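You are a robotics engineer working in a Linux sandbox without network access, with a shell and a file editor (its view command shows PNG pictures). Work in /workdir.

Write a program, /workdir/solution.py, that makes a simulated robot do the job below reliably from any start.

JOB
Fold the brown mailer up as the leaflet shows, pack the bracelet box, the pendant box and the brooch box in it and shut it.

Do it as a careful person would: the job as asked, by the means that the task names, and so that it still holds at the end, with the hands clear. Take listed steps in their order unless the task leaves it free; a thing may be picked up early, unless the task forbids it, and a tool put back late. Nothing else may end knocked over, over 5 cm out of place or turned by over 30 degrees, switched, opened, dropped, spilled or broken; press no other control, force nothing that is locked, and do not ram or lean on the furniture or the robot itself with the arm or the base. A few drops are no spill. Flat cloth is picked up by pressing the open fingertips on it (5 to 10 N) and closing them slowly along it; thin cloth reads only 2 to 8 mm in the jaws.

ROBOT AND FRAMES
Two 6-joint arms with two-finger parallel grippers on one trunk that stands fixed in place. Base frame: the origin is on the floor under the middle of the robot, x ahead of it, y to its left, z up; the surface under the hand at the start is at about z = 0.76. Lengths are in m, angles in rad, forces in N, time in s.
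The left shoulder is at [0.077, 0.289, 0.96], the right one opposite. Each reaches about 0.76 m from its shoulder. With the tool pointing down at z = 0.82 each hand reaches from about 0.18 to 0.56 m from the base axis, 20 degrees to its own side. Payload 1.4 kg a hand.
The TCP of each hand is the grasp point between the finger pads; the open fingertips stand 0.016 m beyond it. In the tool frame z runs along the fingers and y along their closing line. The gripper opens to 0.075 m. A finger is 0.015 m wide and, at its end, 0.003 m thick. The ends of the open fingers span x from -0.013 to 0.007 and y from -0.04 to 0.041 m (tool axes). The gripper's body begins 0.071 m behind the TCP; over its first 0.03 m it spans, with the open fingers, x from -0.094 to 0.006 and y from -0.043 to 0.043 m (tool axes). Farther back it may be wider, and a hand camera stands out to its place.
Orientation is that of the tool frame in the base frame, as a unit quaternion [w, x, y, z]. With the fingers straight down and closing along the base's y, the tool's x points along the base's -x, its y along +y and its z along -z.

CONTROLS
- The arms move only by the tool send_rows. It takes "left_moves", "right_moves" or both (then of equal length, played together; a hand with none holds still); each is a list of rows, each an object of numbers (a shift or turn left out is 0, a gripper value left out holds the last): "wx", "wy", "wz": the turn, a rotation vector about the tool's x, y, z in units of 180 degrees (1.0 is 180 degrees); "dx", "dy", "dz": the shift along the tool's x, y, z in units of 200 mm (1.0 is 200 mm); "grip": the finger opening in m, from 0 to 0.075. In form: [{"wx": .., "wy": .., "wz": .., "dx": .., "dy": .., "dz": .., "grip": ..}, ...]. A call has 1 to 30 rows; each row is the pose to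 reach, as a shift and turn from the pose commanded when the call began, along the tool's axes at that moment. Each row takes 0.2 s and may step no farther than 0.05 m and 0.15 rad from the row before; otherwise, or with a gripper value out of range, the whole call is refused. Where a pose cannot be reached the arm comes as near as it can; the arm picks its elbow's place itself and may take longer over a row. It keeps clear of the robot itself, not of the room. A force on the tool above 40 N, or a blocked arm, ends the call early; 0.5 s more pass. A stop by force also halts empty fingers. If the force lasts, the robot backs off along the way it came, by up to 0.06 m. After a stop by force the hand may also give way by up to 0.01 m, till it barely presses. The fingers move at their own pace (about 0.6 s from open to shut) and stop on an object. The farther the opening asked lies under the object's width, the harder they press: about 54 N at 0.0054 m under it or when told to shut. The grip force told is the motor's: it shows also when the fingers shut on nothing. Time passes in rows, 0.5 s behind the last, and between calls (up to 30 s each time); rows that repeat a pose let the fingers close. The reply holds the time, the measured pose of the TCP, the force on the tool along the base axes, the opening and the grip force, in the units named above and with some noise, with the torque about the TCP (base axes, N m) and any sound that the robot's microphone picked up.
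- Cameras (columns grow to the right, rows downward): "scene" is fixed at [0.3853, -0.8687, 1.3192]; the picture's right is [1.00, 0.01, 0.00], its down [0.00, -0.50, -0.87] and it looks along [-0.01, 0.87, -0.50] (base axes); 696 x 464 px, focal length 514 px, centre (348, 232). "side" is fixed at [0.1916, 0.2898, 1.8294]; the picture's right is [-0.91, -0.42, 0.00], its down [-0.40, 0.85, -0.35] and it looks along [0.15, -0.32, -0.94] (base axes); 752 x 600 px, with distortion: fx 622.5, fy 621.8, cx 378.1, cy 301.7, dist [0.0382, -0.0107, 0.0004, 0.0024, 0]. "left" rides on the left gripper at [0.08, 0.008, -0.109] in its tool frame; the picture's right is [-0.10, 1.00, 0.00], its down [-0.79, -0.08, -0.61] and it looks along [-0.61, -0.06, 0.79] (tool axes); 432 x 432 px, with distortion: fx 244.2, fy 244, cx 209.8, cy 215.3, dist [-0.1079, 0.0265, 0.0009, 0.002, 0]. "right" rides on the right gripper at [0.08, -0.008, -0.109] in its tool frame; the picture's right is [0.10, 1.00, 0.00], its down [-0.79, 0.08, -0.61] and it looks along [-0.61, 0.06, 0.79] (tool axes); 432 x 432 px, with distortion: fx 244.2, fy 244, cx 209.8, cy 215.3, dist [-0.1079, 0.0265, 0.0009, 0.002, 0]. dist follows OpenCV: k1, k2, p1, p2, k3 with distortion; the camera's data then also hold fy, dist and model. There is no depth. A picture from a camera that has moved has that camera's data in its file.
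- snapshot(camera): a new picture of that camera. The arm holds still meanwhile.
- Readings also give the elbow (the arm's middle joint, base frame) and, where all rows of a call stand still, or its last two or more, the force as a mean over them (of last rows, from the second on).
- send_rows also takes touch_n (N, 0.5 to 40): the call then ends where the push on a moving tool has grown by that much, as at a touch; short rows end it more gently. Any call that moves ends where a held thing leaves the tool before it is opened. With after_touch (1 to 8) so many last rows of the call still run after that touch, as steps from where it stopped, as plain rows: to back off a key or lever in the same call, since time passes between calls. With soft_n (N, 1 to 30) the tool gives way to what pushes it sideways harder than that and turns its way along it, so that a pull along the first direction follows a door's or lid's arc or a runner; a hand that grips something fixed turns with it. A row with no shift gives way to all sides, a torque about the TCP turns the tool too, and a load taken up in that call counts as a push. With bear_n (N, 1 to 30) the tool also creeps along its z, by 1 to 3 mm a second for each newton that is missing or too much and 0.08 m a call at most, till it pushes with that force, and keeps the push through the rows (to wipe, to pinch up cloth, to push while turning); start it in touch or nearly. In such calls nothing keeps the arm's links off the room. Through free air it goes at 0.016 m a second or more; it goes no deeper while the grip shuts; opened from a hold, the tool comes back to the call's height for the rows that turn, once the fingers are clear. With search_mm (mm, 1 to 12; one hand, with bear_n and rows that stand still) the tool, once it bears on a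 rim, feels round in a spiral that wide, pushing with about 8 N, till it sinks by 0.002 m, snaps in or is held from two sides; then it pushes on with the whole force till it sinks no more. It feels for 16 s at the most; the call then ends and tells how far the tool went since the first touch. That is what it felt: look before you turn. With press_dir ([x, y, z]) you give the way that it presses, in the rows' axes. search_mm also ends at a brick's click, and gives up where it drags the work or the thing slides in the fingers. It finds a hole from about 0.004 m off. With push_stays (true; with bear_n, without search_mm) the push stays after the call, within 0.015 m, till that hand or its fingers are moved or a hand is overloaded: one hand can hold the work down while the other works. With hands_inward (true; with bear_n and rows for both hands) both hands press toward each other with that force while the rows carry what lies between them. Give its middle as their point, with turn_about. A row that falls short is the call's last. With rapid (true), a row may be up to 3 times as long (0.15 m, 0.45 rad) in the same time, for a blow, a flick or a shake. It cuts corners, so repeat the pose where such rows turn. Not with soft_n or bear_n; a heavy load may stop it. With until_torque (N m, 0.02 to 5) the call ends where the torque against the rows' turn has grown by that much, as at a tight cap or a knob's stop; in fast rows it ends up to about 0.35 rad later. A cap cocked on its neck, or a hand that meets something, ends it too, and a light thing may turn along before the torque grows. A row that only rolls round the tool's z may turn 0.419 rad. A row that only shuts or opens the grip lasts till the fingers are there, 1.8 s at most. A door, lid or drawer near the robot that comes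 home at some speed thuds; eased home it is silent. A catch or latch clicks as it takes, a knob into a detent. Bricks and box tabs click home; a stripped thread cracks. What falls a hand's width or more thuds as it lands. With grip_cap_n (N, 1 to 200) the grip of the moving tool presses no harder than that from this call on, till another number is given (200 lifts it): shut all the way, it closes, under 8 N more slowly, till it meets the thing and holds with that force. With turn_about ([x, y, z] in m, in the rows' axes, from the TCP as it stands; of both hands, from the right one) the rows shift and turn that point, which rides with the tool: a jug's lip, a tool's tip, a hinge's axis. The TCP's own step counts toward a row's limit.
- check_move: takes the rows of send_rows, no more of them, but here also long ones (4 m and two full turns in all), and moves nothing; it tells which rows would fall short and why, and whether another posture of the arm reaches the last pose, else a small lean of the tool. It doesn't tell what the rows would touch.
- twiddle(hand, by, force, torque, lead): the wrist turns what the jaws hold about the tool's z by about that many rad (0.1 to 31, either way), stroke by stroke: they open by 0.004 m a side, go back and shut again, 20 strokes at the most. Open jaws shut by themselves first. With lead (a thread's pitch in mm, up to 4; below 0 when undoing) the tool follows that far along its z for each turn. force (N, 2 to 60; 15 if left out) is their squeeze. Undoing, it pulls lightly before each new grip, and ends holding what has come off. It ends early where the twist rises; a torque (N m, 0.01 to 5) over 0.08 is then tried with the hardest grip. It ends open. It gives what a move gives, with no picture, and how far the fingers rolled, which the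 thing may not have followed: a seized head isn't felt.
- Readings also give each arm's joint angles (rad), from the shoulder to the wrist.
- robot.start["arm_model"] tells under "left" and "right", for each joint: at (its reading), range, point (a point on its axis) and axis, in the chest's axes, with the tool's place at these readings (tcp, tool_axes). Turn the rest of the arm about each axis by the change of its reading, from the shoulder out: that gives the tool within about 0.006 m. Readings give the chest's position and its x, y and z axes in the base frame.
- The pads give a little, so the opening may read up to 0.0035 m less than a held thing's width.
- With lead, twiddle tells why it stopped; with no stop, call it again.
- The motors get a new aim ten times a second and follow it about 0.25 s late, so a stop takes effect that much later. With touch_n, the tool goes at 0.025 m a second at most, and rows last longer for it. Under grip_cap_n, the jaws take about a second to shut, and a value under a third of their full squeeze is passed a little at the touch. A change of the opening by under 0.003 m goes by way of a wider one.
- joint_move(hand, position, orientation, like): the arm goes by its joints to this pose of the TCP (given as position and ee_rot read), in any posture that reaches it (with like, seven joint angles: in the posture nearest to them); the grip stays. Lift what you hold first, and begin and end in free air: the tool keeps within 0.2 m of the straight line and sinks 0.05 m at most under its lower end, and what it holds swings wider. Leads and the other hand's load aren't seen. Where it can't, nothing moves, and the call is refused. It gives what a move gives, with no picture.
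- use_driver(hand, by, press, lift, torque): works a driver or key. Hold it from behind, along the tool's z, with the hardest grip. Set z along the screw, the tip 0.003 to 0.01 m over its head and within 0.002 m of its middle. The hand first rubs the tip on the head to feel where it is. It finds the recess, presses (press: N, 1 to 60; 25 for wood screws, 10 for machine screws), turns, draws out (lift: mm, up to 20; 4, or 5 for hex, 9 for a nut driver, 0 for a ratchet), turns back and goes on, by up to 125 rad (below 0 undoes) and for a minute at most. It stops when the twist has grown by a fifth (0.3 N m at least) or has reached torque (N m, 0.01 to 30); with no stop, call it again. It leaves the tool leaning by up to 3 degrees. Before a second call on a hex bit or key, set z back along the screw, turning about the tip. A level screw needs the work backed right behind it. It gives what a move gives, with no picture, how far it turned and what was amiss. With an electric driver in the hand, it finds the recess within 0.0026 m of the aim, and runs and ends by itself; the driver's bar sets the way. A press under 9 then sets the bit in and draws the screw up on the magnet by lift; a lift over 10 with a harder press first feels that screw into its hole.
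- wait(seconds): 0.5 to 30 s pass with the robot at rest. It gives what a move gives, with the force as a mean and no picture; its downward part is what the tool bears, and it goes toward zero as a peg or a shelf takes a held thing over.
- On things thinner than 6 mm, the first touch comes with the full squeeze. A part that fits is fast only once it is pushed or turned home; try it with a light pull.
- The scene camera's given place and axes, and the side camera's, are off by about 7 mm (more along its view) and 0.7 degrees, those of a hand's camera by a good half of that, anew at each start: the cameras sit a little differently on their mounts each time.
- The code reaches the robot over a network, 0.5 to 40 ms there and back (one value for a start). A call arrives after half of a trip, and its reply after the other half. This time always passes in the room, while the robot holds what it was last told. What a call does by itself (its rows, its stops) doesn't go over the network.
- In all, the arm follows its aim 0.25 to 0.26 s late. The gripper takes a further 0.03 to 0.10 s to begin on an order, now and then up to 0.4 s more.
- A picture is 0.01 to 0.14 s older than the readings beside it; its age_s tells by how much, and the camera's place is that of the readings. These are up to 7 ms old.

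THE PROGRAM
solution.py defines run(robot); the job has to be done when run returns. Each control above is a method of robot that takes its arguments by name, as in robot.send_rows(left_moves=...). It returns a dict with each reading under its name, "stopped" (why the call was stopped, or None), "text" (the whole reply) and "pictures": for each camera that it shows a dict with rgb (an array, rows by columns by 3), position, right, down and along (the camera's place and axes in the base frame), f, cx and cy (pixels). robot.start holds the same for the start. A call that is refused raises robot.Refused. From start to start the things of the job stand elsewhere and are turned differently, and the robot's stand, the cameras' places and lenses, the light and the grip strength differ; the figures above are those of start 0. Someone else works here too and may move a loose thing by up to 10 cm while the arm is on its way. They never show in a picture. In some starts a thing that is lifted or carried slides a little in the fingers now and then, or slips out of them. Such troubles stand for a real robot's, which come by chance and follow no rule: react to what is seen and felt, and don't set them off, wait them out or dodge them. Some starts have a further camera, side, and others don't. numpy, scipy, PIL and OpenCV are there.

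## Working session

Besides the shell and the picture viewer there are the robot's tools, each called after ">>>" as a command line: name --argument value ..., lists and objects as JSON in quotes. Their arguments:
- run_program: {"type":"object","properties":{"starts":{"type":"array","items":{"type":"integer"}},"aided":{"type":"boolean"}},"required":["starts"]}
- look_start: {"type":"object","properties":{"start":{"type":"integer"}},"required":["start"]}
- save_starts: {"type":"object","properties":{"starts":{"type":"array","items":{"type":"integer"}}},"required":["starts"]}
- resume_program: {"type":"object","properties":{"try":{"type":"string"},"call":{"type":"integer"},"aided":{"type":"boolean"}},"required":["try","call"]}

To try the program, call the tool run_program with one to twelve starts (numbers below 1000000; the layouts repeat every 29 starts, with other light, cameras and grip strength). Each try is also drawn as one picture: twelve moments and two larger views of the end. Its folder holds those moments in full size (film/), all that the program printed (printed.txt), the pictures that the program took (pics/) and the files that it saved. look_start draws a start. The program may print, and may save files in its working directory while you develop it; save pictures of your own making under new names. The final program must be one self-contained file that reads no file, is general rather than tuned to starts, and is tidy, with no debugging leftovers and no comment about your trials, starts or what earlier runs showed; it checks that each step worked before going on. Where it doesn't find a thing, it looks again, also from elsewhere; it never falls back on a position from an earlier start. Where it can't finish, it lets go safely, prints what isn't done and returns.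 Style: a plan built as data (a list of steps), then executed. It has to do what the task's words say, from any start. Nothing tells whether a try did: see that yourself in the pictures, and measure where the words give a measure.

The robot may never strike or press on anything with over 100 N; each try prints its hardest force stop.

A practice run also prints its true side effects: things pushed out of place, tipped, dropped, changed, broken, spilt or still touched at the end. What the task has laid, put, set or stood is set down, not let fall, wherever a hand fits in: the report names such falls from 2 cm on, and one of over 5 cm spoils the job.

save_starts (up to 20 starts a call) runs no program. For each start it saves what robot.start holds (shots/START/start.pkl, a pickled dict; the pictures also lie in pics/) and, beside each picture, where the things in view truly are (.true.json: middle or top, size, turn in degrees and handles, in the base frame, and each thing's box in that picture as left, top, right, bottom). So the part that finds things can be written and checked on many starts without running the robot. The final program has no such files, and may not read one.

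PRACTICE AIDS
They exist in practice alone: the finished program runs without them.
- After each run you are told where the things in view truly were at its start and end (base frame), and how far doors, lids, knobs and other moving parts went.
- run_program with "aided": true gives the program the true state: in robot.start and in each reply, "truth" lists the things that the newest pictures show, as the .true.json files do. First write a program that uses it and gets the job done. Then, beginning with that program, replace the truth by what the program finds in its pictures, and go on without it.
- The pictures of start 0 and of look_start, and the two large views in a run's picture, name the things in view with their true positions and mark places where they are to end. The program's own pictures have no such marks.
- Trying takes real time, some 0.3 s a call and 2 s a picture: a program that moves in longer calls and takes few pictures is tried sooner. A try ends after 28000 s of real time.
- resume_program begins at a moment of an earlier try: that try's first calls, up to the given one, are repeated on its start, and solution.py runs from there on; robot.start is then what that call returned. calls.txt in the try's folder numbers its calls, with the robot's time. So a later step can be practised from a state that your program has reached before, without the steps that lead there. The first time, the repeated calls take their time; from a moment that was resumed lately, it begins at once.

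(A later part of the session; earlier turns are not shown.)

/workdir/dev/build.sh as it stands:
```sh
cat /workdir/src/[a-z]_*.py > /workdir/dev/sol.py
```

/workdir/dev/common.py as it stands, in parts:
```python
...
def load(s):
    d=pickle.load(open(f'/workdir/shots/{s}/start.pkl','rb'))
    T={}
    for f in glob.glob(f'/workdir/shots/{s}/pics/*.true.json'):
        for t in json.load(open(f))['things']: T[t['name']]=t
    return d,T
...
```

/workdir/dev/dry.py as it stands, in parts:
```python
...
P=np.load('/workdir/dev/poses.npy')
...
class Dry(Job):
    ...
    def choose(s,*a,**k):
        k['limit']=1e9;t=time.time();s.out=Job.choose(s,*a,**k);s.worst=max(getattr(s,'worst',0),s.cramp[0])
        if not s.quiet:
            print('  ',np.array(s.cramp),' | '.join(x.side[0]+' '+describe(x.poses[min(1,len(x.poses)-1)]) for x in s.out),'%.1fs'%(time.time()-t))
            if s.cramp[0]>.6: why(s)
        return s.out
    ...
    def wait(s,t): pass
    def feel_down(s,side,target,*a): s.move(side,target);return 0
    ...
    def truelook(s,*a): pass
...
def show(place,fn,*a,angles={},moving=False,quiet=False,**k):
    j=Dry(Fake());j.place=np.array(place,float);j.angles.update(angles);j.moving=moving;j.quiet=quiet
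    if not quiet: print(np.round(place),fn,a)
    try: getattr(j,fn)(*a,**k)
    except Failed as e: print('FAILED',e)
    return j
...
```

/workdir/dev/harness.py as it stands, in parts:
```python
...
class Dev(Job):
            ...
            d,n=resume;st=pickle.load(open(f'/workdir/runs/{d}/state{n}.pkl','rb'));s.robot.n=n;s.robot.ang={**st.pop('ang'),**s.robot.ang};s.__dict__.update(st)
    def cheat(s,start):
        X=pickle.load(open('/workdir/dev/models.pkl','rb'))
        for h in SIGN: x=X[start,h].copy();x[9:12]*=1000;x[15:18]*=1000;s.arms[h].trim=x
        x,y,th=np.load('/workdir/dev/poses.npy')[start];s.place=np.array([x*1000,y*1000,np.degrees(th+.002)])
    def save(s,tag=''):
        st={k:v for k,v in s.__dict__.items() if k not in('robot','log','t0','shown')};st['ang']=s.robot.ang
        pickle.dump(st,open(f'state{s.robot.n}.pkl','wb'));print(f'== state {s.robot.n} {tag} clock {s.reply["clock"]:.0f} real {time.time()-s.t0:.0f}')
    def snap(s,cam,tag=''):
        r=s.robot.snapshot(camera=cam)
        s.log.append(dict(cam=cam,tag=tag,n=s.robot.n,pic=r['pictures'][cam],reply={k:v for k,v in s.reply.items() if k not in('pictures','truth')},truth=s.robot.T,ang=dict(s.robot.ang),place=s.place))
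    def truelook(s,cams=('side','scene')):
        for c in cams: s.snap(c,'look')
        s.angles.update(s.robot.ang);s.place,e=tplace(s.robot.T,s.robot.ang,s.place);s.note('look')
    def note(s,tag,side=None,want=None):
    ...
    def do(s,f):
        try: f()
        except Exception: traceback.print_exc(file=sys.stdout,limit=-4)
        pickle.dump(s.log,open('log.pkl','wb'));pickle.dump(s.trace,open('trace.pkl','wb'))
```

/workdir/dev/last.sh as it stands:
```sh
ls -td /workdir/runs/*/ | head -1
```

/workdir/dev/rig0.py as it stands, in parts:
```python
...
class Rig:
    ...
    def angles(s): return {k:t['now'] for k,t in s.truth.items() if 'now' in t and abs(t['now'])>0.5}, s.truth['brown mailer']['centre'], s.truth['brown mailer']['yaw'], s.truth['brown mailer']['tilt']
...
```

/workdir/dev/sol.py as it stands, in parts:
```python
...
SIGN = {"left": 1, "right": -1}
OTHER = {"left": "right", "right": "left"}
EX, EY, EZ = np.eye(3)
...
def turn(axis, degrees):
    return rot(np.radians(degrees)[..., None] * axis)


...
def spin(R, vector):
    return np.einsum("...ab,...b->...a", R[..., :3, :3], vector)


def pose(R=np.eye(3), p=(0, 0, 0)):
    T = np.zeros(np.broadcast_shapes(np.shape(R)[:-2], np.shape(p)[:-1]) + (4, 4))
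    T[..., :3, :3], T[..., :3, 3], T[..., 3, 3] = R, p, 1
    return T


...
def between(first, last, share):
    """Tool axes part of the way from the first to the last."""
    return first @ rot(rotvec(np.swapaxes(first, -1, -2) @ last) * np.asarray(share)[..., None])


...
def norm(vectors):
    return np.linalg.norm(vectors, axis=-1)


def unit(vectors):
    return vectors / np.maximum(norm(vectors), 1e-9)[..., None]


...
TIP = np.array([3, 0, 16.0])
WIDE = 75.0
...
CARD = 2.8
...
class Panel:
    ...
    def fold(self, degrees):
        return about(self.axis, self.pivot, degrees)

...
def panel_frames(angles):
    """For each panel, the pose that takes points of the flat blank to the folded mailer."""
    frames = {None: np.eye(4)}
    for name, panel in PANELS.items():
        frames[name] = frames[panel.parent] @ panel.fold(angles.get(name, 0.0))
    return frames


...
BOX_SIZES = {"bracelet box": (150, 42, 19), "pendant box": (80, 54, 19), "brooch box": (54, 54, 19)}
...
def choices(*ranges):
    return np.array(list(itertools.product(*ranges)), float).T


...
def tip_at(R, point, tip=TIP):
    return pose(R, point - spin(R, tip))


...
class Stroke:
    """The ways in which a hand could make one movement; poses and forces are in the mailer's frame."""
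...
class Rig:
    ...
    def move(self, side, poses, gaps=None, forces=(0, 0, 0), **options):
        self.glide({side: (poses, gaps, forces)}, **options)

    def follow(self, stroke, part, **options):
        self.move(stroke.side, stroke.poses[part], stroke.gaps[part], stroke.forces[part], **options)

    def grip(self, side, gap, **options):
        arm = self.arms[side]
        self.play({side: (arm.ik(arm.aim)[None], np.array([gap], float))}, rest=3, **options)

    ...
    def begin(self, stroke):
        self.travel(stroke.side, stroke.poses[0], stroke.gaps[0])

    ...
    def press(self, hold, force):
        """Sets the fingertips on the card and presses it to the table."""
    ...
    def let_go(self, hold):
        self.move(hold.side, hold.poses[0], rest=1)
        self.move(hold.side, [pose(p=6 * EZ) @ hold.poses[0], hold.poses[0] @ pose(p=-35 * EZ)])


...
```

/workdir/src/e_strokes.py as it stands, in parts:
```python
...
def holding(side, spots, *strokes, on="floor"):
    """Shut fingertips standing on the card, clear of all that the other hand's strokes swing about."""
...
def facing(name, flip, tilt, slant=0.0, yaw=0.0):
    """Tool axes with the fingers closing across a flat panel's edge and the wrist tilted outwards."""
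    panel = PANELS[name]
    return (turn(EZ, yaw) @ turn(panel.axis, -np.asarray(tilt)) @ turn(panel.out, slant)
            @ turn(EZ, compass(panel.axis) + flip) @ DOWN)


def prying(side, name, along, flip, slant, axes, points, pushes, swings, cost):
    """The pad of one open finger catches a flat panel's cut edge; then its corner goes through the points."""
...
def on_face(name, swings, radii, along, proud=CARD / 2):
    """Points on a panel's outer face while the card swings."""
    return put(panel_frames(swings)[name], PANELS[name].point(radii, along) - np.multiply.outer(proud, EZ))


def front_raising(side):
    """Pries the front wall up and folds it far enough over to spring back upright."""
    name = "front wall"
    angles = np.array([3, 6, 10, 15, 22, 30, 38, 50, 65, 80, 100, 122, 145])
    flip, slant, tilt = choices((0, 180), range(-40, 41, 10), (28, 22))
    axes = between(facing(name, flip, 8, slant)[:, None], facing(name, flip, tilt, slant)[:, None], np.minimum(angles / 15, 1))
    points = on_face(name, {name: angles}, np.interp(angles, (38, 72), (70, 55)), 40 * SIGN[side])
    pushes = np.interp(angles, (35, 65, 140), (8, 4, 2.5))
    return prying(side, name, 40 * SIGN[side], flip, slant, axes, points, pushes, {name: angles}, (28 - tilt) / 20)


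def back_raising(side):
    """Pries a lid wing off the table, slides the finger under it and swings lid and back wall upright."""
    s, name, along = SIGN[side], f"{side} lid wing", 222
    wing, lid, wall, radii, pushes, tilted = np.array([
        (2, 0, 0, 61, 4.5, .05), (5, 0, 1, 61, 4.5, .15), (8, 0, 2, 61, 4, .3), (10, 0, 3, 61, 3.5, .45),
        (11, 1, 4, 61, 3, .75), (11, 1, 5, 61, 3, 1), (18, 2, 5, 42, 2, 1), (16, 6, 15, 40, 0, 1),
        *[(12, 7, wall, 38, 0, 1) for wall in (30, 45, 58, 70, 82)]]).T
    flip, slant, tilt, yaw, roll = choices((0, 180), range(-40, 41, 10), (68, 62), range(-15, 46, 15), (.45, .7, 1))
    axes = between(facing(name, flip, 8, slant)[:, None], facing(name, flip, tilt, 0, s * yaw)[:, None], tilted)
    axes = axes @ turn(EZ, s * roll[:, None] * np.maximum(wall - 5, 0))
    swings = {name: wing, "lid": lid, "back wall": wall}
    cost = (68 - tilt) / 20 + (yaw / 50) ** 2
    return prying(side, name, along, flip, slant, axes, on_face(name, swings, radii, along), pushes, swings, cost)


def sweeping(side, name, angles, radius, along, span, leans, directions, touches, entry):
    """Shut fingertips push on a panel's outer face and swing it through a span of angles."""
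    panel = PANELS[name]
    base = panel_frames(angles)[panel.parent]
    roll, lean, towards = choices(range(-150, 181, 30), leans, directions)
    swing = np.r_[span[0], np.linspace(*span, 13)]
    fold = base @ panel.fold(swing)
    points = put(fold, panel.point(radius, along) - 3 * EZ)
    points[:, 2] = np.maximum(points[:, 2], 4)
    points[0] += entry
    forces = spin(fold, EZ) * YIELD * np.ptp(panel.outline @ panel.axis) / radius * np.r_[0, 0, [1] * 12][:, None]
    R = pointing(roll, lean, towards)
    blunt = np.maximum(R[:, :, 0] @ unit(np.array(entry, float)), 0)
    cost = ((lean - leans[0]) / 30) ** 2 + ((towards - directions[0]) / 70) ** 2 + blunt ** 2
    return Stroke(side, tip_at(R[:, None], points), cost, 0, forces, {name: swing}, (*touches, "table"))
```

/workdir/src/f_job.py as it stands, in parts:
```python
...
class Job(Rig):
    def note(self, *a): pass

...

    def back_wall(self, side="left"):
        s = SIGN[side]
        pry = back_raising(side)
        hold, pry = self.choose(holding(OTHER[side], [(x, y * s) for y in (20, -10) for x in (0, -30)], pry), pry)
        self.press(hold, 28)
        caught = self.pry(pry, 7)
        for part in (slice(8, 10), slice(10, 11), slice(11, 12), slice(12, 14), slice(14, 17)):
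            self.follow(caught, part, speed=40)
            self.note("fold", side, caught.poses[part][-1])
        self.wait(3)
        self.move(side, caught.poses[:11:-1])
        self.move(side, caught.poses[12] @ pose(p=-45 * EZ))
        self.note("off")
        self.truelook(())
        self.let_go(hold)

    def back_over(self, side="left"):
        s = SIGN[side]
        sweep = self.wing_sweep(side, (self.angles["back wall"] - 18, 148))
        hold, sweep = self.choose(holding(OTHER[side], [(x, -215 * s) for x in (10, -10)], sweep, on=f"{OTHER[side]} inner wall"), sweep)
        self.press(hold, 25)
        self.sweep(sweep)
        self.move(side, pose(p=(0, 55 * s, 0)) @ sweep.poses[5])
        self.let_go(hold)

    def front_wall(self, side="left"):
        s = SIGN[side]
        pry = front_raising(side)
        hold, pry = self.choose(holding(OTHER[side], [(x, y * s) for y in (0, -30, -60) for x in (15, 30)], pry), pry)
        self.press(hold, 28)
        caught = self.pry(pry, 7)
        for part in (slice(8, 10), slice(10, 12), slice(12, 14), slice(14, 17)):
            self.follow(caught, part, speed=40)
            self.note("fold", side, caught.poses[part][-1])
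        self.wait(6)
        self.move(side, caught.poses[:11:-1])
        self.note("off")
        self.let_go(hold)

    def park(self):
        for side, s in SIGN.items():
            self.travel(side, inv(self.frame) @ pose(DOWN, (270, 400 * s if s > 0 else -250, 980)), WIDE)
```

View /workdir/start0/pics/000_side.png

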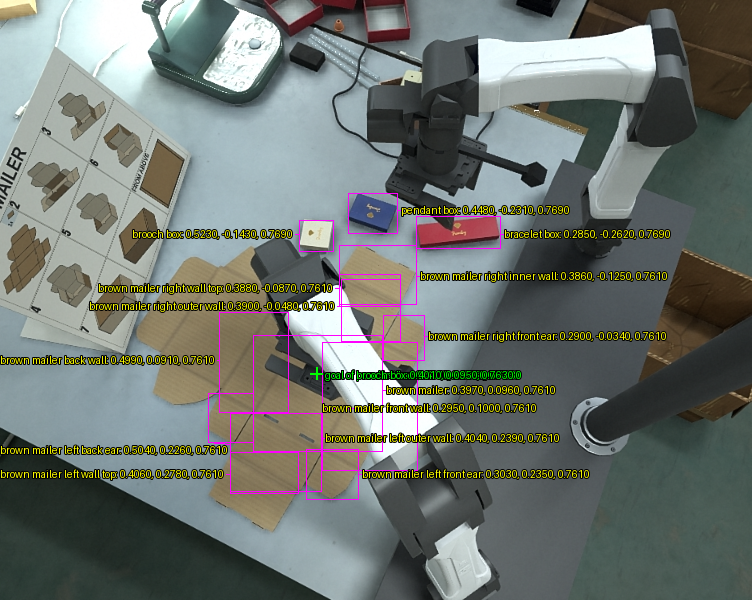

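View /workdir/start0/pics/000_scene.png

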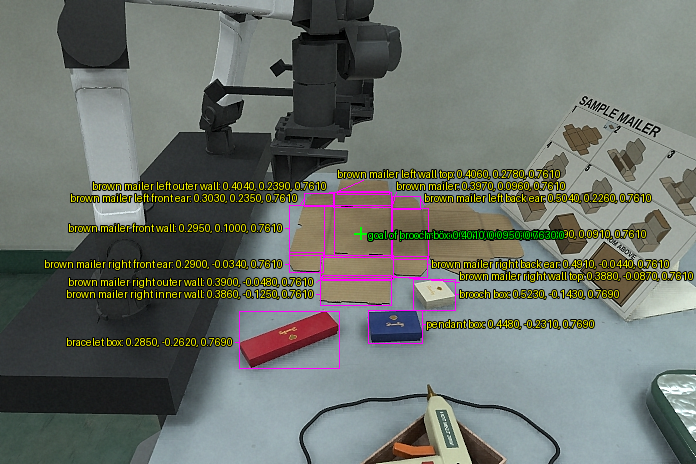

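```bash
cd /workdir; cat $(sh dev/last.sh)out.txt; ls runs; cat dev/try.py dev/dry.py dev/show.py dev/common.py
```

```text
3 look
  plan 0.00 1.30 r r-45 l15 t-160 @[ 0 20  3] | l r1 l21 t159 @[225 145   4]
18 nick l tip[225 133 8] F[-4 -4 0] lag[0 -4.6 -1.9] llw=2.8
23 push l tip[223 133 3] F[2 -3 -1] lag[-2 -4.8 -0.2] llw=0.6
24 pry l tip[226 139 28] F[-2 -3 1] lag[-1.8 -3.5 -3.1] bw=2.6 llw=6.6 l=1.0
25 fold l tip[225 151 41] F[2 0 1] lag[-2.7 -2.9 -3.5] bw=4.8 llw=8.0 l=2.2
26 fold l tip[227 138 41] F[-2 -5 1] lag[-0.8 4.1 -7] llw=12.8
27 fold l tip[217 134 70] F[-2 -2 2] lag[0.7 4 -7.5] bw=10.5 llw=24.0 l=5.0
28 fold l tip[162 122 136] F[0 0 0] lag[0.9 0.3 -2] bw=0.6 llw=15.4 e7
29 fold l tip[60 118 165] F[-2 -1 0] lag[-0.4 -0.6 1.6]
32 off l=-0.7
32 look
38 look
== state 38 back_wall clock 63 real 104
  plan 0.00 0.05 l r-0 l0 t-180 @[ 10 215   3] | r r-30 l50 t-105 @[ 207 -125    4]
47 in r tip[208 -124 5] F[2 1 -1] lag[1.4 0.8 1.4]
48 half r tip[157 -122 116] F[-1 0 0] lag[-3.7 3.3 1.1]
50 top r tip[-60 -125 78] F[0 0 0] lag[-3 -0.3 -4.3]
51 back r tip[162 -125 116] F[2 0 0] lag[0.9 0.2 0.8]
58 look
== state 58 back_over clock 106 real 169
  plan 0.00 0.46 r r45 l28 t-80 @[15  0  4] | l r90 l8 t-180 @[-123   37    3]
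73 nick l tip[-114 38 8] F[5 0 2] lag[2.5 0.9 0.6] fw=4.4
79 push l tip[-112 38 3] F[8 -1 -4] lag[4.4 1 1.2] fw=0.7
80 pry l tip[-112 38 27] F[6 0 3] lag[4 1.4 1.9] fw=15.7
81 fold l tip[-105 39 44] F[8 1 1] lag[4 1.7 1.9] fw=30.4 off[1.1 -0.1 -0.2]
82 fold l tip[-92 39 56] F[8 0 -1] lag[-1.8 1.7 -0.7] fw=46.7 off[1.1 -0.1 -0.1]
83 fold l tip[-65 38 60] F[5 0 -1] lag[-6 0.8 -2.1] fw=70.3 off[1.2 -0.2 -0.1]
84 fold l tip[-6 37 41] F[ 8 -2 -11] lag[-2.3 -0.2 0.9] rfe=-10.1 fw=140.8 lfe=-10.1 off[1.1 -0.1 -0.1]
86 off rfe=-0.9 fw=82.6 lfe=-0.9 off[1.1 -0.2 -0.2]
92 look
== state 92 front_wall clock 162 real 260
003_start3
005_start10
005_start3
005_start5
006_start5
007_start5
008_start5
009_start5
010_start5
011_start5
012_start5
013_start5
014_start5
015_start5
016_start5
017_start5
018_start5
019_start5
020_start5
021_start5
022_start5
023_start5
024_start5
025_start5
026_start5
027_start5
028_start5
029_start5
030_start5
031_start5
import sys,os,runpy;sys.path.insert(0,'/workdir/dev')
from harness import *
import harness
os.makedirs('/tmp/fake',exist_ok=True);os.chdir('/tmp/fake')
class Refused(Exception): pass
class Fake:
    Refused=Refused
    def __init__(s): s.T={h:pose(DOWN,(300,150*SIGN[h],980)) for h in SIGN};s.g={h:.075 for h in SIGN};s.t=0;s.start=s.rep()
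    def rep(s):
        r={'stopped':None,'clock':s.t,'text':''}
        for h,T in s.T.items():
            x,y,z,w=Rotation.from_matrix(T[:3,:3]).as_quat();r.update({h+'_position':T[:3,3]/1000,h+'_ee_rot':[w,x,y,z],h+'_force':[0,0,0],h+'_opening':s.g[h]})
        return r
    def send_rows(s,**k):
        for h in SIGN:
            if h+'_moves' in k:
                m=k[h+'_moves'][-1];n=len(k[h+'_moves']);s.T[h]=s.T[h]@pose(rot(np.pi*np.array([m['wx'],m['wy'],m['wz']])),200*np.array([m['dx'],m['dy'],m['dz']]));s.g[h]=m['grip']
        s.t+=.5+.2*n;return s.rep()
    def wait(s,seconds): s.t+=seconds;return s.rep()
    def snapshot(s,camera): return {'pictures':{camera:None}}
def fd(s,side,target,*a): s.move(side,target);return 0
Dev.feel_down=fd;Dev.hand=lambda s,side:inv(s.frame)@s.arms[side].pose;Dev.read_force=lambda s,side:spin(inv(s.frame),s.arms[side].force)
Dev.note=lambda *a,**k:None
i0=Dev.__init__
def init(s,robot,*a,**k):
    i0(s,robot,*a,**k)
    for h in SIGN: robot.T[h]=s.arms[h].aim
Dev.__init__=init
out=sys.stdout;f=Fake();runpy.run_path('/workdir/solution.py')['run'](f);sys.stdout=out;print(open('out.txt').read(),'robot time %.0f'%f.t)
import sys,time,pickle
from sol import *
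np.set_printoptions(precision=2,suppress=True,linewidth=170)
P=np.load('/workdir/dev/poses.npy')
class Stop(Exception): pass
class Fake:
    Refused=Stop
    def __init__(s): s.start={'left_position':[.3,.3,.98],'right_position':[.3,-.3,.98],'left_ee_rot':[0,0,1,0],'right_ee_rot':[0,0,1,0]}
def describe(T):
    z=T[:3,2];lean=np.degrees(np.arccos(-z[2]));tw=compass(-z);R=turn(spin(turn(EZ,tw),EY),-lean)@T[:3,:3]
    return f"r{compass(-R[:,0]):.0f} l{lean:.0f} t{tw:.0f} @{put(T,TIP).round().astype(int)}"
class Dry(Job):
    moving=False
    def choose(s,*a,**k):
        k['limit']=1e9;t=time.time();s.out=Job.choose(s,*a,**k);s.worst=max(getattr(s,'worst',0),s.cramp[0])
        if not s.quiet:
            print('  ',np.array(s.cramp),' | '.join(x.side[0]+' '+describe(x.poses[min(1,len(x.poses)-1)]) for x in s.out),'%.1fs'%(time.time()-t))
            if s.cramp[0]>.6: why(s)
        return s.out
    quiet=False
    def play(s,tracks,*a,**k):
        for h,(q,g) in tracks.items(): s.arms[h].aim=s.arms[h].fk(q[-1]);s.arms[h].gap=g[-1]
    def travel(s,side,goal,gap):
        if s.moving: return Job.travel(s,side,goal,gap)
        a=s.arms[side];a.pose=s.frame@goal;a.gap=gap
    def wait(s,t): pass
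    def feel_down(s,side,target,*a): s.move(side,target);return 0
    def hand(s,side): return inv(s.frame)@s.arms[side].pose
    def read_force(s,side): return spin(inv(s.frame),s.arms[side].force)
    def read_gap(s,side): return s.arms[side].gap
    def truelook(s,*a): pass
    def look(s,*a,**k): pass
def show(place,fn,*a,angles={},moving=False,quiet=False,**k):
    j=Dry(Fake());j.place=np.array(place,float);j.angles.update(angles);j.moving=moving;j.quiet=quiet
    if not quiet: print(np.round(place),fn,a)
    try: getattr(j,fn)(*a,**k)
    except Failed as e: print('FAILED',e)
    return j
def why(j):
    B=[]
    for s in j.out:
        T=j.frame@s.poses;a=j.arms[s.side];q=a.motor(T,spin(j.frame,s.forces));b=a.balls(T,s.gaps);B.append(b);l=put(inv(j.frame),b);an={**j.angles,**s.angles}
        m=np.minimum(q-JOINT_LOW,JOINT_HIGH-q);f=lambda d:(round(float(d.min()),2),*map(int,np.unravel_index(d.argmin(),d.shape)))
        o=[]
        for n in PANELS:
            d=card_distance(l,an,[k for k in PANELS if k!=n])-BALL_RADII
            if n in s.touches: d[:,:FINGERS]=99
            if d.min()<7: o.append((n,f(d)))
        print('   ',s.side,'joint',f(m),'plate',f(box_distance(b,*ROBOT_BODY[0])-BALL_RADII),'table',f((l[...,2]-BALL_RADII)[:,FINGER_ENDS:]),o,'arm',f(norm(b[:,:,None]-B[0][:,None])-BALL_RADII-BALL_RADII[:,None]) if len(B)>1 else '')
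import sys,subprocess
from common import *
def lastdir(): return subprocess.getoutput('sh /workdir/dev/last.sh')
def crop(p,c,half=0.24):
    u,v=proj(p,np.array(c)).astype(int);r=int(half*p['f']/np.linalg.norm(c-p['position']))
    return np.pad(p['rgb'],((400,400),(400,400),(0,0)))[v+400-r:v+400+r,u+400-r:u+400+r]
if __name__=='__main__':
    L=pickle.load(open(lastdir()+'log.pkl','rb'))
    idx=eval(sys.argv[1]) if len(sys.argv)>1 and sys.argv[1] else range(len(L))
    S=int(sys.argv[2]) if len(sys.argv)>2 else 432
    half=float(sys.argv[3]) if len(sys.argv)>3 else .24
    ims=[]
    for i in idx:
        e=L[i];ims.append(e['pic']['rgb'] if e['cam'] in('left','right') else crop(e['pic'],np.r_[e['place'][:2]/1000,.85],half))
    montage(ims,min(len(ims),1750//S),'a.png',[f"{L[i]['n']} {L[i]['tag']}" for i in idx],(S,S))
import pickle, json, glob, numpy as np, cv2
def load(s):
    d=pickle.load(open(f'/workdir/shots/{s}/start.pkl','rb'))
    T={}
    for f in glob.glob(f'/workdir/shots/{s}/pics/*.true.json'):
        for t in json.load(open(f))['things']: T[t['name']]=t
    return d,T
def true_pose(T):
    """mailer x,y,heading from all listed parts"""
    c=np.array(T['brown mailer']['centre'][:2]); th=np.radians(T['brown mailer']['yaw']+90)
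    return c[0],c[1],th
def proj(p,X):
    R=np.array([p['right'],p['down'],p['along']]); Y=(X-np.array(p['position']))@R.T
    x=Y[...,0]/Y[...,2]; y=Y[...,1]/Y[...,2]
    k=p.get('dist',np.zeros(5)); r=x*x+y*y; a=1+k[0]*r+k[1]*r*r+k[4]*r**3
    xd=x*a+2*k[2]*x*y+k[3]*(r+2*x*x); yd=y*a+k[2]*(r+2*y*y)+2*k[3]*x*y
    return np.stack([p['f']*xd+p['cx'],p.get('fy',p['f'])*yd+p['cy']],-1)
def loadpic(path):
    p=json.load(open(path.replace('.png','.json')))
    p={k:(np.array(v) if isinstance(v,list) else v) for k,v in p.items()}
    p['rgb']=cv2.imread(path)[:,:,::-1].copy(); return p
def montage(ims,cols,path,labels=None,size=None):
    out=[]
    for i,a in enumerate(ims):
        a=np.ascontiguousarray(a)
        if size: a=cv2.resize(a,size,interpolation=cv2.INTER_AREA if size[0]<a.shape[1] else cv2.INTER_CUBIC)
        else: a=a.copy()
        if labels: cv2.putText(a,str(labels[i]),(4,16),0,0.55,(255,255,0),2)
        out.append(a)
    H=max(a.shape[0] for a in out);W=max(a.shape[1] for a in out)
    out=[np.pad(a,((0,H-a.shape[0]),(0,W-a.shape[1]),(0,0))) for a in out]
    while len(out)%cols: out.append(out[0]*0)
    cv2.imwrite('/workdir/tmp/'+path,np.vstack([np.hstack(out[i:i+cols]) for i in range(0,len(out),cols)])[:,:,::-1])
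def ray(p,uv):
    K=np.array([[p['f'],0,p['cx']],[0,p.get('fy',p['f']),p['cy']],[0,0,1]])
    x=cv2.undistortPoints(np.array(uv,float).reshape(-1,1,2),K,np.array(p.get('dist',np.zeros(5)),float)).reshape(-1,2)
    d=np.c_[x,np.ones(len(x))]@np.array([p['right'],p['down'],p['along']]);return d/np.linalg.norm(d,axis=1)[:,None]
def tri(obs):
    A=0;b=0
    for p,uv in obs:
        d=ray(p,uv)[0];P=np.eye(3)-np.outer(d,d);A=A+P;b=b+P@p['position']
    return np.linalg.solve(A,b)
def onz(p,uv,z):
    d=ray(p,uv);return p['position']+d*((z-p['position'][2])/d[:,2:])
np.set_printoptions(precision=4,suppress=True,linewidth=170)
```

```bash
cd /workdir; python3 - <<'E'
s=open('src/e_strokes.py').read()
a=s.index('def back_raising');b=s.index('def sweeping')
s=s[:a]+'''def wing_creasing(side):
    """Pries a lid wing up far enough for its edge to stay off the table."""
    name, along = f"{side} lid wing", 218
    wing, lid, wall, pushes = np.array([(2, 0, 0, 4.5), (5, 0, 1, 4.5), (7, 1, 2, 4), (9, 1, 3, 4),
                                        (13, 3, 6, 3.5), (21, 4, 9, 3)]).T
    flip, slant, tilt = choices((0, 180), range(-40, 41, 10), (32, 25))
    axes = between(facing(name, flip, 8, slant)[:, None], facing(name, flip, tilt, slant)[:, None], np.minimum(wing / 10, 1))
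    swings = {name: wing, "lid": lid, "back wall": wall}
    return prying(side, name, along, flip, slant, axes, on_face(name, swings, 61, along), pushes, swings, (32 - tilt) / 20)


def back_raising(side):
    """Slides the lower finger under a creased wing like a spatula and swings lid and back wall upright."""
    s, name = SIGN[side], f"{side} lid wing"
    wall = np.array([0, 0, 0, 0, 4, 10, 20, 32, 45, 58, 70, 82])
    share = wall / wall[-1]
    flip, tilt, yaw, steep, roll = choices((0, 180), (72, 69), range(0, 51, 10), (20, 35, 50), (-20, 0, 20))[..., None]
    swings = {name: np.interp(wall, (0, 10), (8, 14)), "lid": np.interp(wall, (0, 15), (0, 7)), "back wall": wall}
    axes = (panel_frames(swings)["lid"][:, :3, :3]
            @ facing(name, flip, tilt + (88 - tilt) * share, yaw=s * (yaw - (yaw + steep) * share)) @ turn(EZ, roll * share))
    points = on_face(name, swings, 14, 215) + np.zeros((len(flip), 1, 3))
    points[:, :4, 2] = 33, 3, 3, 3
    points[:, :4] -= np.array([74, 74, 37, 0])[:, None] * unit(axes[:, :4, :, 2] * (1, 1, 0))
    pad = np.c_[0 * flip, -np.sign(axes[:, 0, 2, 1]) * WIDE / 2, 0 * flip + TIP[2]]
    forces = spin(panel_frames(swings)["lid"], 1.5 * EZ) * np.minimum(wall / 10, 1)[:, None]
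    cost = (72 - tilt) / 20 + (yaw / 60) ** 2 + (roll / 50) ** 2
    return Stroke(side, tip_at(axes, points, pad[:, None]), cost[:, 0], WIDE, forces, swings, (name, "lid", "table"))


def side_swings(side, outer, over):
    return {f"{side} outer wall": outer, f"{side} wall top": over / 2, f"{side} inner wall": over / 2}


def side_raising(side):
    """Pries a side flap up, stands its outer wall against the ears and bends the inner wall over them."""
    name, along = f"{side} inner wall", -6
    outer, over = np.array([(1, 1), (2, 4), (4, 7), (7, 11), (12, 18), (20, 22), (35, 22), (55, 20), (72, 18), (90, 18),
                            (90, 50), (90, 85), (90, 115)], float).T
    flip, slant, tilt = choices((0, 180), range(-40, 41, 10), (28, 22))
    axes = between(facing(name, flip, 8, slant)[:, None], facing(name, flip, tilt, slant)[:, None], np.minimum(outer / 7, 1))
    swings = side_swings(side, outer, over)
    points = on_face(name, swings, np.interp(outer + over, (38, 72), (67.5, 52)), along)
    pushes = np.interp(outer + over, (15, 45, 110, 180), (4.5, 2.5, 1.5, 0))
    return prying(side, name, along, flip, slant, axes, points, pushes, swings, (28 - tilt) / 20)


def side_rolling(side, angles):
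    """One finger rolls the inner wall down while the other backs the outer wall, until they pinch both."""
    s, name = SIGN[side], f"{side} inner wall"
    outer, over = angles[f"{side} outer wall"], angles[f"{side} wall top"] + angles[name]
    outer = np.r_[outer - 8, np.linspace(outer - 8, 90, 4), [90] * 8]
    over = np.r_[[over] * 4, np.linspace(over + 10, 180, 9)]
    swings = side_swings(side, outer, over)
    points = on_face(name, swings, 45, 0, CARD / 2 + 1.5)
    points[0] += 15 * s * EY + 15 * EZ
    gaps = np.clip(108.2 + np.interp(over, (110, 150), (9, 0)) - s * points[:, 1], 9, WIDE)
    gaps[:gaps.argmax()] = gaps.max()
    flip, slant, tilt = choices((0, 180), range(-30, 31, 5), (0, 10))[..., None]
    axes = facing(name, flip, tilt * np.interp(over, (110, 165), (1, 0)), slant)
    finger = np.zeros(axes.shape[:-1]) + 14.5 * EZ
    finger[..., 1] = -s * np.sign(axes[..., 1, 1]) * (gaps / 2 + 1.5)
    cost = (slant / 30) ** 2 + (10 - tilt) / 50
    return Stroke(side, tip_at(axes, points, finger), cost[:, 0], gaps, 0, swings,
                  (*swings, f"{side} front ear", f"{side} back ear"))


'''+s[b:]
s=s.replace("blunt = np.maximum(R[:, :, 0] @ unit(np.array(entry, float)), 0)","blunt = np.maximum(-R[:, :, 0] @ fold[-1, :3, 2], 0)")
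s=s.replace("100, 122, 145])","100, 122, 143])")
open('src/e_strokes.py','w').write(s)
s=open('src/f_job.py').read()
a=s.index('    def back_wall');b=s.index('    def back_over')
s=s[:a]+'''    def back_wall(self, side="left"):
        s = SIGN[side]
        strokes = wing_creasing(side), back_raising(side)
        hold, pry, lift = self.choose(holding(OTHER[side], [(x, y * s) for y in (20, -10) for x in (0, -30)], *strokes), *strokes)
        self.press(hold, 28)
        caught = self.pry(pry, 7)
        self.follow(caught, slice(8, None), speed=40, rest=4)
        self.note("creased", side, caught.poses[-1])
        self.move(side, [caught.poses[7], pose(p=25 * s * EY) @ caught.poses[7]])
        self.begin(lift)
        height = self.feel_down(side, lift.poses[1], 14)
        self.note(f"down {height}", side, lift.poses[1])
        lift.poses = pose(p=((height or 0) + 1) * EZ) @ lift.poses
        for part in (slice(1, 3), slice(3, 4), slice(4, 7), slice(7, 9), slice(9, None)):
            self.follow(lift, part, speed=50)
            self.note("lift", side, lift.poses[part][-1])
            self.peek(side)
        self.wait(2)
        self.move(side, lift.poses[:6:-1])
        self.move(side, pose(p=70 * s * EY) @ lift.poses[7])
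        self.note("off")
        self.truelook(())
        self.let_go(hold)

    def peek(self, *a): pass

    def ear_sweep(self, side, end):
        s, e = SIGN[side], 1 if end == "back" else -1
        name = f"{side} {end} ear"
        return sweeping(side, name, self.angles, 46, e * 111, (self.angles[name] - 18, 137), (25, 12, 35, 45),
                        np.array([90, 70, 110, 130, 150, 50]) * s, (name,), (0, 35 * s, 35))

    def ears(self, side):
        s = SIGN[side]
        sweeps = [self.ear_sweep(side, end) for end in ("back", "front")]
        hold, *sweeps = self.choose(holding(OTHER[side], [(x, -145 * s) for x in (0, -20)], on=f"{OTHER[side]} outer wall"), *sweeps)
        self.press(hold, 25)
        for sweep in sweeps:
            self.sweep(sweep, 4)
            self.move(side, pose(p=(0, 15 * s, 45)) @ sweep.poses[6])
            self.truelook(())
        self.let_go(hold)

    def side_wall(self, side):
        s = SIGN[side]
        strokes = side_raising(side), side_rolling(side, side_swings(side, 52, 62))
        hold, pry, _ = self.choose(holding(OTHER[side], [(x, -y * s) for y in (30, 55, 75) for x in (0, -20)], *strokes), *strokes)
        self.press(hold, 25)
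        caught = self.pry(pry, 7)
        for part in (slice(8, 10), slice(10, 12), slice(12, 14), slice(14, 16), slice(16, None)):
            self.follow(caught, part, speed=50)
            self.note("fold", side, caught.poses[part][-1])
        self.wait(4)
        self.move(side, caught.poses[:9:-1])
        self.truelook(("side",))
        self.hold = hold

    def side_roll(self, side):
        roll, = self.choose(side_rolling(side, self.angles))
        self.begin(roll)
        for part in (slice(1, 5), slice(5, 7), slice(7, 9), slice(9, 11), slice(11, 12), slice(12, 13)):
            self.follow(roll, part, speed=40)
            self.note("grip roll", side, roll.poses[part][-1])
        self.peek(side)
        self.grip(side, 6)
        self.note("grip", side, roll.poses[-1])
        self.wait(2)
        self.grip(side, 30)
        self.note("open", side)
        self.move(side, pose(p=65 * EZ) @ roll.poses[-1])
        self.truelook(())
        self.let_go(self.hold)

'''+s[b:]
open('src/f_job.py','w').write(s)
s=open('dev/harness.py').read()
s=s.replace("    def truelook(s","    def peek(s,cam): s.snap(cam,'peek')\n    def truelook(s")
open('dev/harness.py','w').write(s)
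E
sh dev/build.sh; cd dev; python3 - <<'E'
from dry import *
print(P[[3,5,10]]*[1000,1000,57.3])
pl=P[5]*[1000,1000,57.3]
for p in (pl,(380,100,10),(350,100,0),(400,130,20),(390,100,-10)): show(p,'back_wall','left')
A={'back wall':82,'front wall':82,'left lid wing':10}
for sd in SIGN: show(pl,'ears',sd,angles=A)
A.update({f'{s} {e} ear':80 for s in SIGN for e in ('front','back')})
for sd in SIGN: show(pl,'side_wall',sd,angles=A)
E
```

```text
[[368.64 126.22  -0.29]
 [382.73 128.92  -8.13]
 [388.05 163.05  25.44]]
[383. 129.  -8.] back_wall ('left',)
   [27.14 29.19] r r180 l15 t-160 @[ 0 20  3] | l r2 l31 t166 @[221 145   5] | l r-130 l69 t140 @[171 152  38] 1.1s
    right joint (0.14, 0, 5) plate (97.8, 0, 32) table (37.14, 0, 2) [] arm 
    left joint (0.9, 8, 4) plate (239.66, 7, 44) table (36.11, 1, 0) [] arm (92.8, 2, 44, 39)
    left joint (-0.49, 8, 3) plate (164.52, 1, 40) table (9.75, 1, 1) [] arm (36.81, 11, 0, 38)
[380 100  10] back_wall ('left',)
   [0.03 0.31] r r-45 l15 t-120 @[-30  20   3] | l r1 l13 t142 @[221 145   3] | l r10 l72 t100 @[201 172  39] 1.1s
[350 100   0] back_wall ('left',)
   [0.75 1.3 ] r r-45 l15 t-160 @[ 0 20  3] | l r1 l13 t142 @[221 145   3] | l r30 l69 t120 @[182 162  38] 1.1s
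    right joint (0.38, 0, 5) plate (80.35, 0, 35) table (41.27, 0, 1) [] arm 
    left joint (0.42, 0, 3) plate (223.62, 2, 44) table (39.42, 1, 0) [] arm (112.29, 2, 44, 38)
    left joint (0.04, 9, 3) plate (188.31, 11, 1) table (9.75, 1, 0) [] arm (55.53, 10, 1, 38)
[400 130  20] back_wall ('left',)
   [0.06 0.24] r r135 l15 t-120 @[ 0 20  3] | l r1 l13 t142 @[221 145   3] | l r10 l72 t100 @[201 172  39] 1.1s
[390 100 -10] back_wall ('left',)
   [29.34 31.14] r r135 l15 t-120 @[ 0 20  3] | l r2 l31 t166 @[221 145   5] | l r-140 l69 t130 @[178 159  38] 1.1s
    right joint (0.7, 0, 3) plate (126.24, 0, 32) table (41.08, 0, 0) [] arm 
    left joint (0.91, 8, 2) plate (232.53, 7, 44) table (36.11, 1, 0) [] arm (79.44, 2, 44, 39)
    left joint (-0.51, 8, 3) plate (178.38, 8, 44) table (9.75, 1, 1) [] arm (52.12, 11, 0, 38)
[383. 129.  -8.] ears ('left',)
   [0.   0.19] r r90 l0 t-180 @[   0 -145    3] | l r90 l35 t110 @[ 90 148  43] | l r90 l25 t90 @[-90 148  43] 1.3s
[383. 129.  -8.] ears ('right',)
   [0.06 0.17] l r90 l0 t-180 @[  0 145   3] | r r150 l35 t-90 @[  90 -148   43] | r r-0 l25 t-90 @[ -90 -148   43] 1.3s
[383. 129.  -8.] side_wall ('left',)
   [0.01 0.95] r r-45 l15 t-140 @[  0 -30   3] | l r1 l21 t159 @[ -3 241   4] | l r2 l22 t154 @[ -2 182  94] 0.9s
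[383. 129.  -8.] side_wall ('right',)
   [0.08 0.44] l r45 l15 t140 @[-20  30   3] | r r-1 l13 t-142 @[  -3 -241    3] | r r-1 l14 t-135 @[  -3 -182   94] 0.9s
```

```bash
cd /workdir; python3 - <<'E'
s=open('dev/harness.py').read()
s=s.replace("    def cheat(s,start):\n","    def cheat(s,start=None):\n        if start is None: start=int(norm(np.load('/workdir/dev/poses.npy')[:,:2]-s.robot.T['floor']['centre'][:2]).argmin()) if s.robot.T else int(sys.argv[1])\n        s.number=start\n        import common\n        s.trueboxes(common.load(start)[1]);np.set_printoptions(precision=1,suppress=True,linewidth=200)\n")
s=s.replace("    def peek(s","    def trueboxes(s,T):\n        for k in BOX_SIZES:\n            if k in T: s.boxes[k]=pose(turn(EZ,T[k]['yaw']+(90 if T[k]['size'][1]>T[k]['size'][0]+.005 else 0)),np.array(T[k]['centre'])*1000)\n    def peek(s")
s=s.replace("s.angles.update(s.robot.ang);","s.trueboxes(s.robot.T);s.angles.update(s.robot.ang);")
open('dev/harness.py','w').write(s)
E
cat > solution.py <<'E'
import sys; sys.path.insert(0,'/workdir/dev')
from harness import *
def run(robot):
    j=Dev(robot);j.cheat()
    def f():
        j.park();j.truelook(('side',))
        a,b=('right','left') if j.number==5 else ('left','right')
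        for fn,side,ang in (('back_wall',a,{'back wall':48}),('back_over','right',{'back wall':82}),('front_wall','left',{'front wall':82}),('ears','left',{'left back ear':80,'left front ear':80}),('ears','right',{'right back ear':80,'right front ear':80}),('side_wall','left',side_swings('left',52,62)),('side_roll','left',side_swings('left',90,180))):
            getattr(j,fn)(side)
            if not j.robot.T: j.angles.update(ang)
            j.truelook(('scene',));j.save(fn)
        j.park();j.truelook()
    j.do(f)
E
python3 -c "
import sys;sys.path.insert(0,'dev');import common;T=common.load(5)[1];print(T['bracelet box'],T['pendant box'])"
python3 dev/try.py 10; python3 dev/try.py 5
```

```text
{'name': 'bracelet box', 'centre': [0.332, -0.202, 0.769], 'size': [0.15, 0.042, 0.019], 'yaw': 156.0, 'tilt': 0, 'foot_top_z': [0.76, 0.779], 'box': [15, 136, 60, 229]} {'name': 'pendant box', 'centre': [0.534, -0.173, 0.769], 'size': [0.08, 0.054, 0.019], 'yaw': -10.0, 'tilt': 0, 'foot_top_z': [0.76, 0.779]}
  plan 0.04 0.11 r r135 l15 t-120 @[ 0 20  3] | l r-0 l8 t90 @[215 145   3] | l r10 l72 t100 @[201 172  39]
== state 38 back_wall clock 53 real 1
  plan 0.00 0.43 l r-0 l0 t-180 @[ 10 215   3] | r r120 l50 t-135 @[ 196 -125   73]
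== state 53 back_over clock 88 real 2
  plan 0.92 2.05 r r0 l28 t-140 @[ 15 -60   4] | l r-91 l13 t128 @[-124   37    3]
== state 77 front_wall clock 132 real 3
  plan 0.03 0.16 r r-90 l15 t160 @[   0 -145    3] | l r90 l25 t110 @[ 90 148  43] | l r60 l25 t90 @[-90 148  43]
== state 99 ears clock 179 real 5
  plan 0.00 0.37 l r-135 l15 t80 @[  0 145   3] | r r-90 l25 t-130 @[  90 -148   43] | r r-90 l25 t-90 @[ -90 -148   43]
== state 121 ears clock 223 real 6
  plan 3.55 4.36 r r-45 l15 t-140 @[-20 -30   3] | l r1 l13 t142 @[ -3 241   3] | l r1 l18 t147 @[ -3 182  94]
== state 145 side_wall clock 262 real 7
  plan 0.00 0.25 l r1 l18 t147 @[ -3 182  94]
== state 160 side_roll clock 281 real 8
 robot time 286
  plan 0.03 1.77 l r-135 l15 t120 @[  0 -20   3] | r r-2 l31 t-166 @[ 221 -145    5] | r r-50 l72 t-140 @[ 165 -148   39]
== state 38 back_wall clock 53 real 1
  plan 0.00 0.00 l r-0 l0 t-180 @[ 10 215   3] | r r30 l50 t-90 @[ 196 -125   73]
== state 53 back_over clock 88 real 2
  plan 0.00 0.98 r r90 l28 t-100 @[ 15 -60   4] | l r89 l13 t128 @[-124   31    4]
== state 77 front_wall clock 133 real 3
  plan 0.00 0.19 r r90 l0 t-180 @[   0 -145    3] | l r90 l35 t110 @[ 90 148  43] | l r90 l25 t90 @[-90 148  43]
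== state 99 ears clock 174 real 5
  plan 0.09 0.28 l r90 l0 t-180 @[  0 145   3] | r r150 l35 t-110 @[  90 -148   43] | r r-60 l25 t-90 @[ -90 -148   43]
== state 121 ears clock 218 real 6
  plan 0.01 0.95 r r-45 l15 t-140 @[  0 -30   3] | l r1 l21 t159 @[ -3 241   4] | l r2 l22 t154 @[ -2 182  94]
== state 145 side_wall clock 257 real 7
  plan 0.00 0.44 l r2 l22 t154 @[ -2 182  94]
== state 160 side_roll clock 275 real 7
 robot time 281
```

```bash
cd /workdir/dev; python3 - <<'E'
from dry import *
pl=P[10]*[1000,1000,57.3]
A={'back wall':82,'front wall':82,'left lid wing':10}
A.update({f'{s} {e} ear':80 for s in SIGN for e in ('front','back')})
show(pl,'side_wall','left',angles=A)
E
```

```text
[388. 163.  25.] side_wall ('left',)
   [3.52 4.32] r r-45 l15 t-140 @[-20 -30   3] | l r1 l13 t142 @[ -3 241   3] | l r1 l18 t147 @[ -3 182  94] 1.2s
    right joint (0.69, 0, 3) plate (111.92, 0, 35) table (40.92, 0, 1) [] arm 
    left joint (0.58, 2, 2) plate (10.11, 1, 35) table (39.42, 1, 0) [('tuck flap', (-1.12, 16, 38))] arm (33.75, 15, 1, 26)
    left joint (0.68, 1, 2) plate (62.57, 12, 35) table (64.38, 12, 0) [] arm (58.08, 10, 35, 35)
```

>>> run_program --starts '[5,10]' --aided true

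```text
start 5: the program ran to its end; ended at 414 s after 255 calls; force stops 1, the hardest at 41 N; side effects: sample mailer is still touched; sample mailer left side is still touched; sample mailer left inner is still touched; picture: runs/032_start5/film.png
truly, at the start (base frame, m): brown mailer middle [0.383, 0.129, 0.761], turned -98.0 degrees; bracelet box middle [0.332, -0.202, 0.769], turned 156.0 degrees; brown mailer inside top [0.387, 0.128, 0.763], turned -98.0 degrees; pendant box middle [0.534, -0.173, 0.769], turned -10.0 degrees; brooch box middle [0.64, -0.115, 0.769], turned -15.0 degrees; brown mailer right front ear middle [0.264, 0.009, 0.761], turned to -0.0 degrees (shut 90.0, open 0.0); brown mailer front wall middle [0.282, 0.143, 0.761], turned to 0.0 degrees (shut 90.0, open 0.0); brown mailer right outer wall middle [0.363, -0.014, 0.761], turned to 0.0 degrees (shut 90.0, open 0.0); brown mailer right wall top middle [0.357, -0.052, 0.761], turned to 0.0 degrees (shut 90.0, open 0.0); brown mailer right inner wall middle [0.352, -0.09, 0.761], turned to 0.0 degrees (shut 90.0, open 0.0); brown mailer left front ear middle [0.302, 0.277, 0.761], turned to -0.0 degrees (shut 90.0, open 0.0); brown mailer right back ear middle [0.464, -0.019, 0.761], turned to 0.0 degrees (shut 90.0, open 0.0); brown mailer back wall middle [0.484, 0.115, 0.761], turned to -0.0 degrees (shut 90.0, open 0.0); brown mailer left outer wall middle [0.403, 0.272, 0.761], turned to 0.0 degrees (shut 90.0, open 0.0); brown mailer left wall top middle [0.408, 0.31, 0.761], turned to 0.0 degrees (shut 90.0, open 0.0); brown mailer left back ear middle [0.501, 0.249, 0.761], turned to 0.0 degrees (shut 90.0, open 0.0)
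truly, at the end (base frame, m): brown mailer middle [0.381, 0.129, 0.761], turned -98.0 degrees; bracelet box middle [0.332, -0.202, 0.769], turned 156.0 degrees; brown mailer inside top [0.385, 0.128, 0.763], turned -98.0 degrees; pendant box middle [0.539, -0.171, 0.769], turned -11.0 degrees; brooch box middle [0.664, -0.192, 0.769], turned -16.0 degrees; brown mailer left inner wall middle [0.391, 0.198, 0.83], turned to 94.8 degrees (shut 90.0, open 0.0); brown mailer left wall top middle [0.395, 0.232, 0.836], turned to 6.8 degrees (shut 90.0, open 0.0); brown mailer left outer wall middle [0.396, 0.234, 0.797], turned to 92.8 degrees (shut 90.0, open 0.0); brown mailer left front ear middle [0.345, 0.235, 0.804], turned to 97.5 degrees (shut 90.0, open 0.0); brown mailer front wall middle [0.303, 0.139, 0.795], turned to 69.8 degrees (shut 90.0, open 0.0); brown mailer right front ear middle [0.316, 0.025, 0.804], turned to 77.8 degrees (shut 90.0, open 0.0); brown mailer back wall middle [0.483, 0.115, 0.761], turned to 0.0 degrees (shut 90.0, open 0.0); brown mailer right outer wall middle [0.362, -0.014, 0.762], turned to 0.1 degrees (shut 90.0, open 0.0); brown mailer left back ear middle [0.499, 0.249, 0.762], turned to 1.2 degrees (shut 90.0, open 0.0); brown mailer right back ear middle [0.463, -0.019, 0.762], turned to 1.0 degrees (shut 90.0, open 0.0); brown mailer right wall top middle [0.357, -0.053, 0.762], turned to 0.5 degrees (shut 90.0, open 0.0)
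truly, parts that move: brown mailer right front ear turns from 90 (shut) to 0 (open) degrees: -0 at the start, -8 to 136 on the way, 77.8 at the end; brown mailer front wall turns from 90 (shut) to 0 (open) degrees: 0 at the start, 0 to 138.9 on the way, 69.8 at the end; brown mailer right outer wall turns from 90 (shut) to 0 (open) degrees: 0 at the start, -0.1 to 1.2 on the way, 0.1 at the end; brown mailer right wall top turns from 90 (shut) to 0 (open) degrees: 0 at the start, 0 to 0.6 on the way, 0.5 at the end; brown mailer right inner wall turns from 90 (shut) to 0 (open) degrees: 0 at the start, 0 to 0 on the way, -0 at the end; brown mailer left front ear turns from 90 (shut) to 0 (open) degrees: -0 at the start, -8 to 130.9 on the way, 97.5 at the end; brown mailer right back ear turns from 90 (shut) to 0 (open) degrees: 0 at the start, 0 to 1.4 on the way, 1 at the end; brown mailer back wall turns from 90 (shut) to 0 (open) degrees: -0 at the start, -0 to 2.4 on the way, 0 at the end

start 10: the program ran to its end; ended at 58 s after 41 calls; force stops 1, the hardest at 40 N; side effects: sample mailer is still touched; picture: runs/032_start10/film.png
truly, at the start (base frame, m): brown mailer middle [0.388, 0.163, 0.761], turned -64.0 degrees; bracelet box middle [0.306, -0.15, 0.769], turned 144.0 degrees; brown mailer inside top [0.392, 0.165, 0.763], turned -64.0 degrees; pendant box middle [0.476, -0.173, 0.769], turned -97.0 degrees; brooch box middle [0.612, -0.091, 0.769], turned 83.0 degrees; brown mailer front wall middle [0.296, 0.119, 0.761], turned to 0.0 degrees (shut 90.0, open 0.0); brown mailer left front ear middle [0.239, 0.241, 0.761], turned to -0.0 degrees (shut 90.0, open 0.0); brown mailer right front ear middle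 [0.355, -0.002, 0.761], turned to -0.0 degrees (shut 90.0, open 0.0); brown mailer left outer wall middle [0.326, 0.293, 0.761], turned to 0.0 degrees (shut 90.0, open 0.0); brown mailer right outer wall middle [0.45, 0.033, 0.761], turned to 0.0 degrees (shut 90.0, open 0.0); brown mailer back wall middle [0.48, 0.207, 0.761], turned to -0.0 degrees (shut 90.0, open 0.0); brown mailer left wall top middle [0.309, 0.328, 0.761], turned to 0.0 degrees (shut 90.0, open 0.0); brown mailer right wall top middle [0.467, -0.002, 0.761], turned to 0.0 degrees (shut 90.0, open 0.0); brown mailer right inner wall middle [0.484, -0.036, 0.761], turned to 0.0 degrees (shut 90.0, open 0.0); brown mailer left back ear middle [0.421, 0.328, 0.761], turned to 0.0 degrees (shut 90.0, open 0.0); brown mailer left inner wall middle [0.293, 0.363, 0.761], turned to 0.0 degrees (shut 90.0, open 0.0)
truly, at the end (base frame, m): brown mailer middle [0.387, 0.158, 0.761], turned -70.0 degrees; bracelet box middle [0.306, -0.15, 0.769], turned 144.0 degrees; brown mailer inside top [0.391, 0.159, 0.763], turned -70.0 degrees; pendant box middle [0.476, -0.173, 0.769], turned -97.0 degrees; brooch box middle [0.612, -0.091, 0.769], turned 83.0 degrees; brown mailer left lid wing middle [0.537, 0.343, 0.762], turned to 1.3 degrees (shut 90.0, open 0.0); brown mailer front wall middle [0.291, 0.124, 0.762], turned to 0.2 degrees (shut 90.0, open 0.0); brown mailer back wall middle [0.483, 0.192, 0.762], turned to 0.0 degrees (shut 90.0, open 0.0); brown mailer left back ear middle [0.436, 0.319, 0.762], turned to 0.2 degrees (shut 90.0, open 0.0); brown mailer left outer wall middle [0.338, 0.294, 0.762], turned to 0.1 degrees (shut 90.0, open 0.0); brown mailer left front ear middle [0.247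, 0.251, 0.762], turned to 0.1 degrees (shut 90.0, open 0.0); brown mailer right outer wall middle [0.435, 0.022, 0.762], turned to 0.1 degrees (shut 90.0, open 0.0); brown mailer left wall top middle [0.325, 0.33, 0.762], turned to -0.0 degrees (shut 90.0, open 0.0); brown mailer lid middle [0.578, 0.226, 0.762], turned to -0.0 degrees (shut 90.0, open 0.0); brown mailer right front ear middle [0.337, -0.003, 0.762], turned to 0.0 degrees (shut 90.0, open 0.0); brown mailer right back ear middle [0.527, 0.065, 0.762], turned to 0.1 degrees (shut 90.0, open 0.0)
truly, parts that move: brown mailer front wall turns from 90 (shut) to 0 (open) degrees: 0 at the start, 0 to 0.2 on the way, 0.2 at the end; brown mailer left front ear turns from 90 (shut) to 0 (open) degrees: -0 at the start, -0 to 0.1 on the way, 0.1 at the end; brown mailer right front ear turns from 90 (shut) to 0 (open) degrees: -0 at the start, -0 to -0 on the way, 0 at the end; brown mailer left outer wall turns from 90 (shut) to 0 (open) degrees: 0 at the start, 0 to 0.1 on the way, 0.1 at the end; brown mailer right outer wall turns from 90 (shut) to 0 (open) degrees: 0 at the start, 0 to 0.1 on the way, 0.1 at the end; brown mailer back wall turns from 90 (shut) to 0 (open) degrees: -0 at the start, -0 to 3.2 on the way, 0 at the end; brown mailer left wall top turns from 90 (shut) to 0 (open) degrees: 0 at the start, 0 to 0 on the way, -0 at the end; brown mailer right wall top turns from 90 (shut) to 0 (open) degrees: 0 at the start, 0 to 0 on the way, -0 at the end
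```

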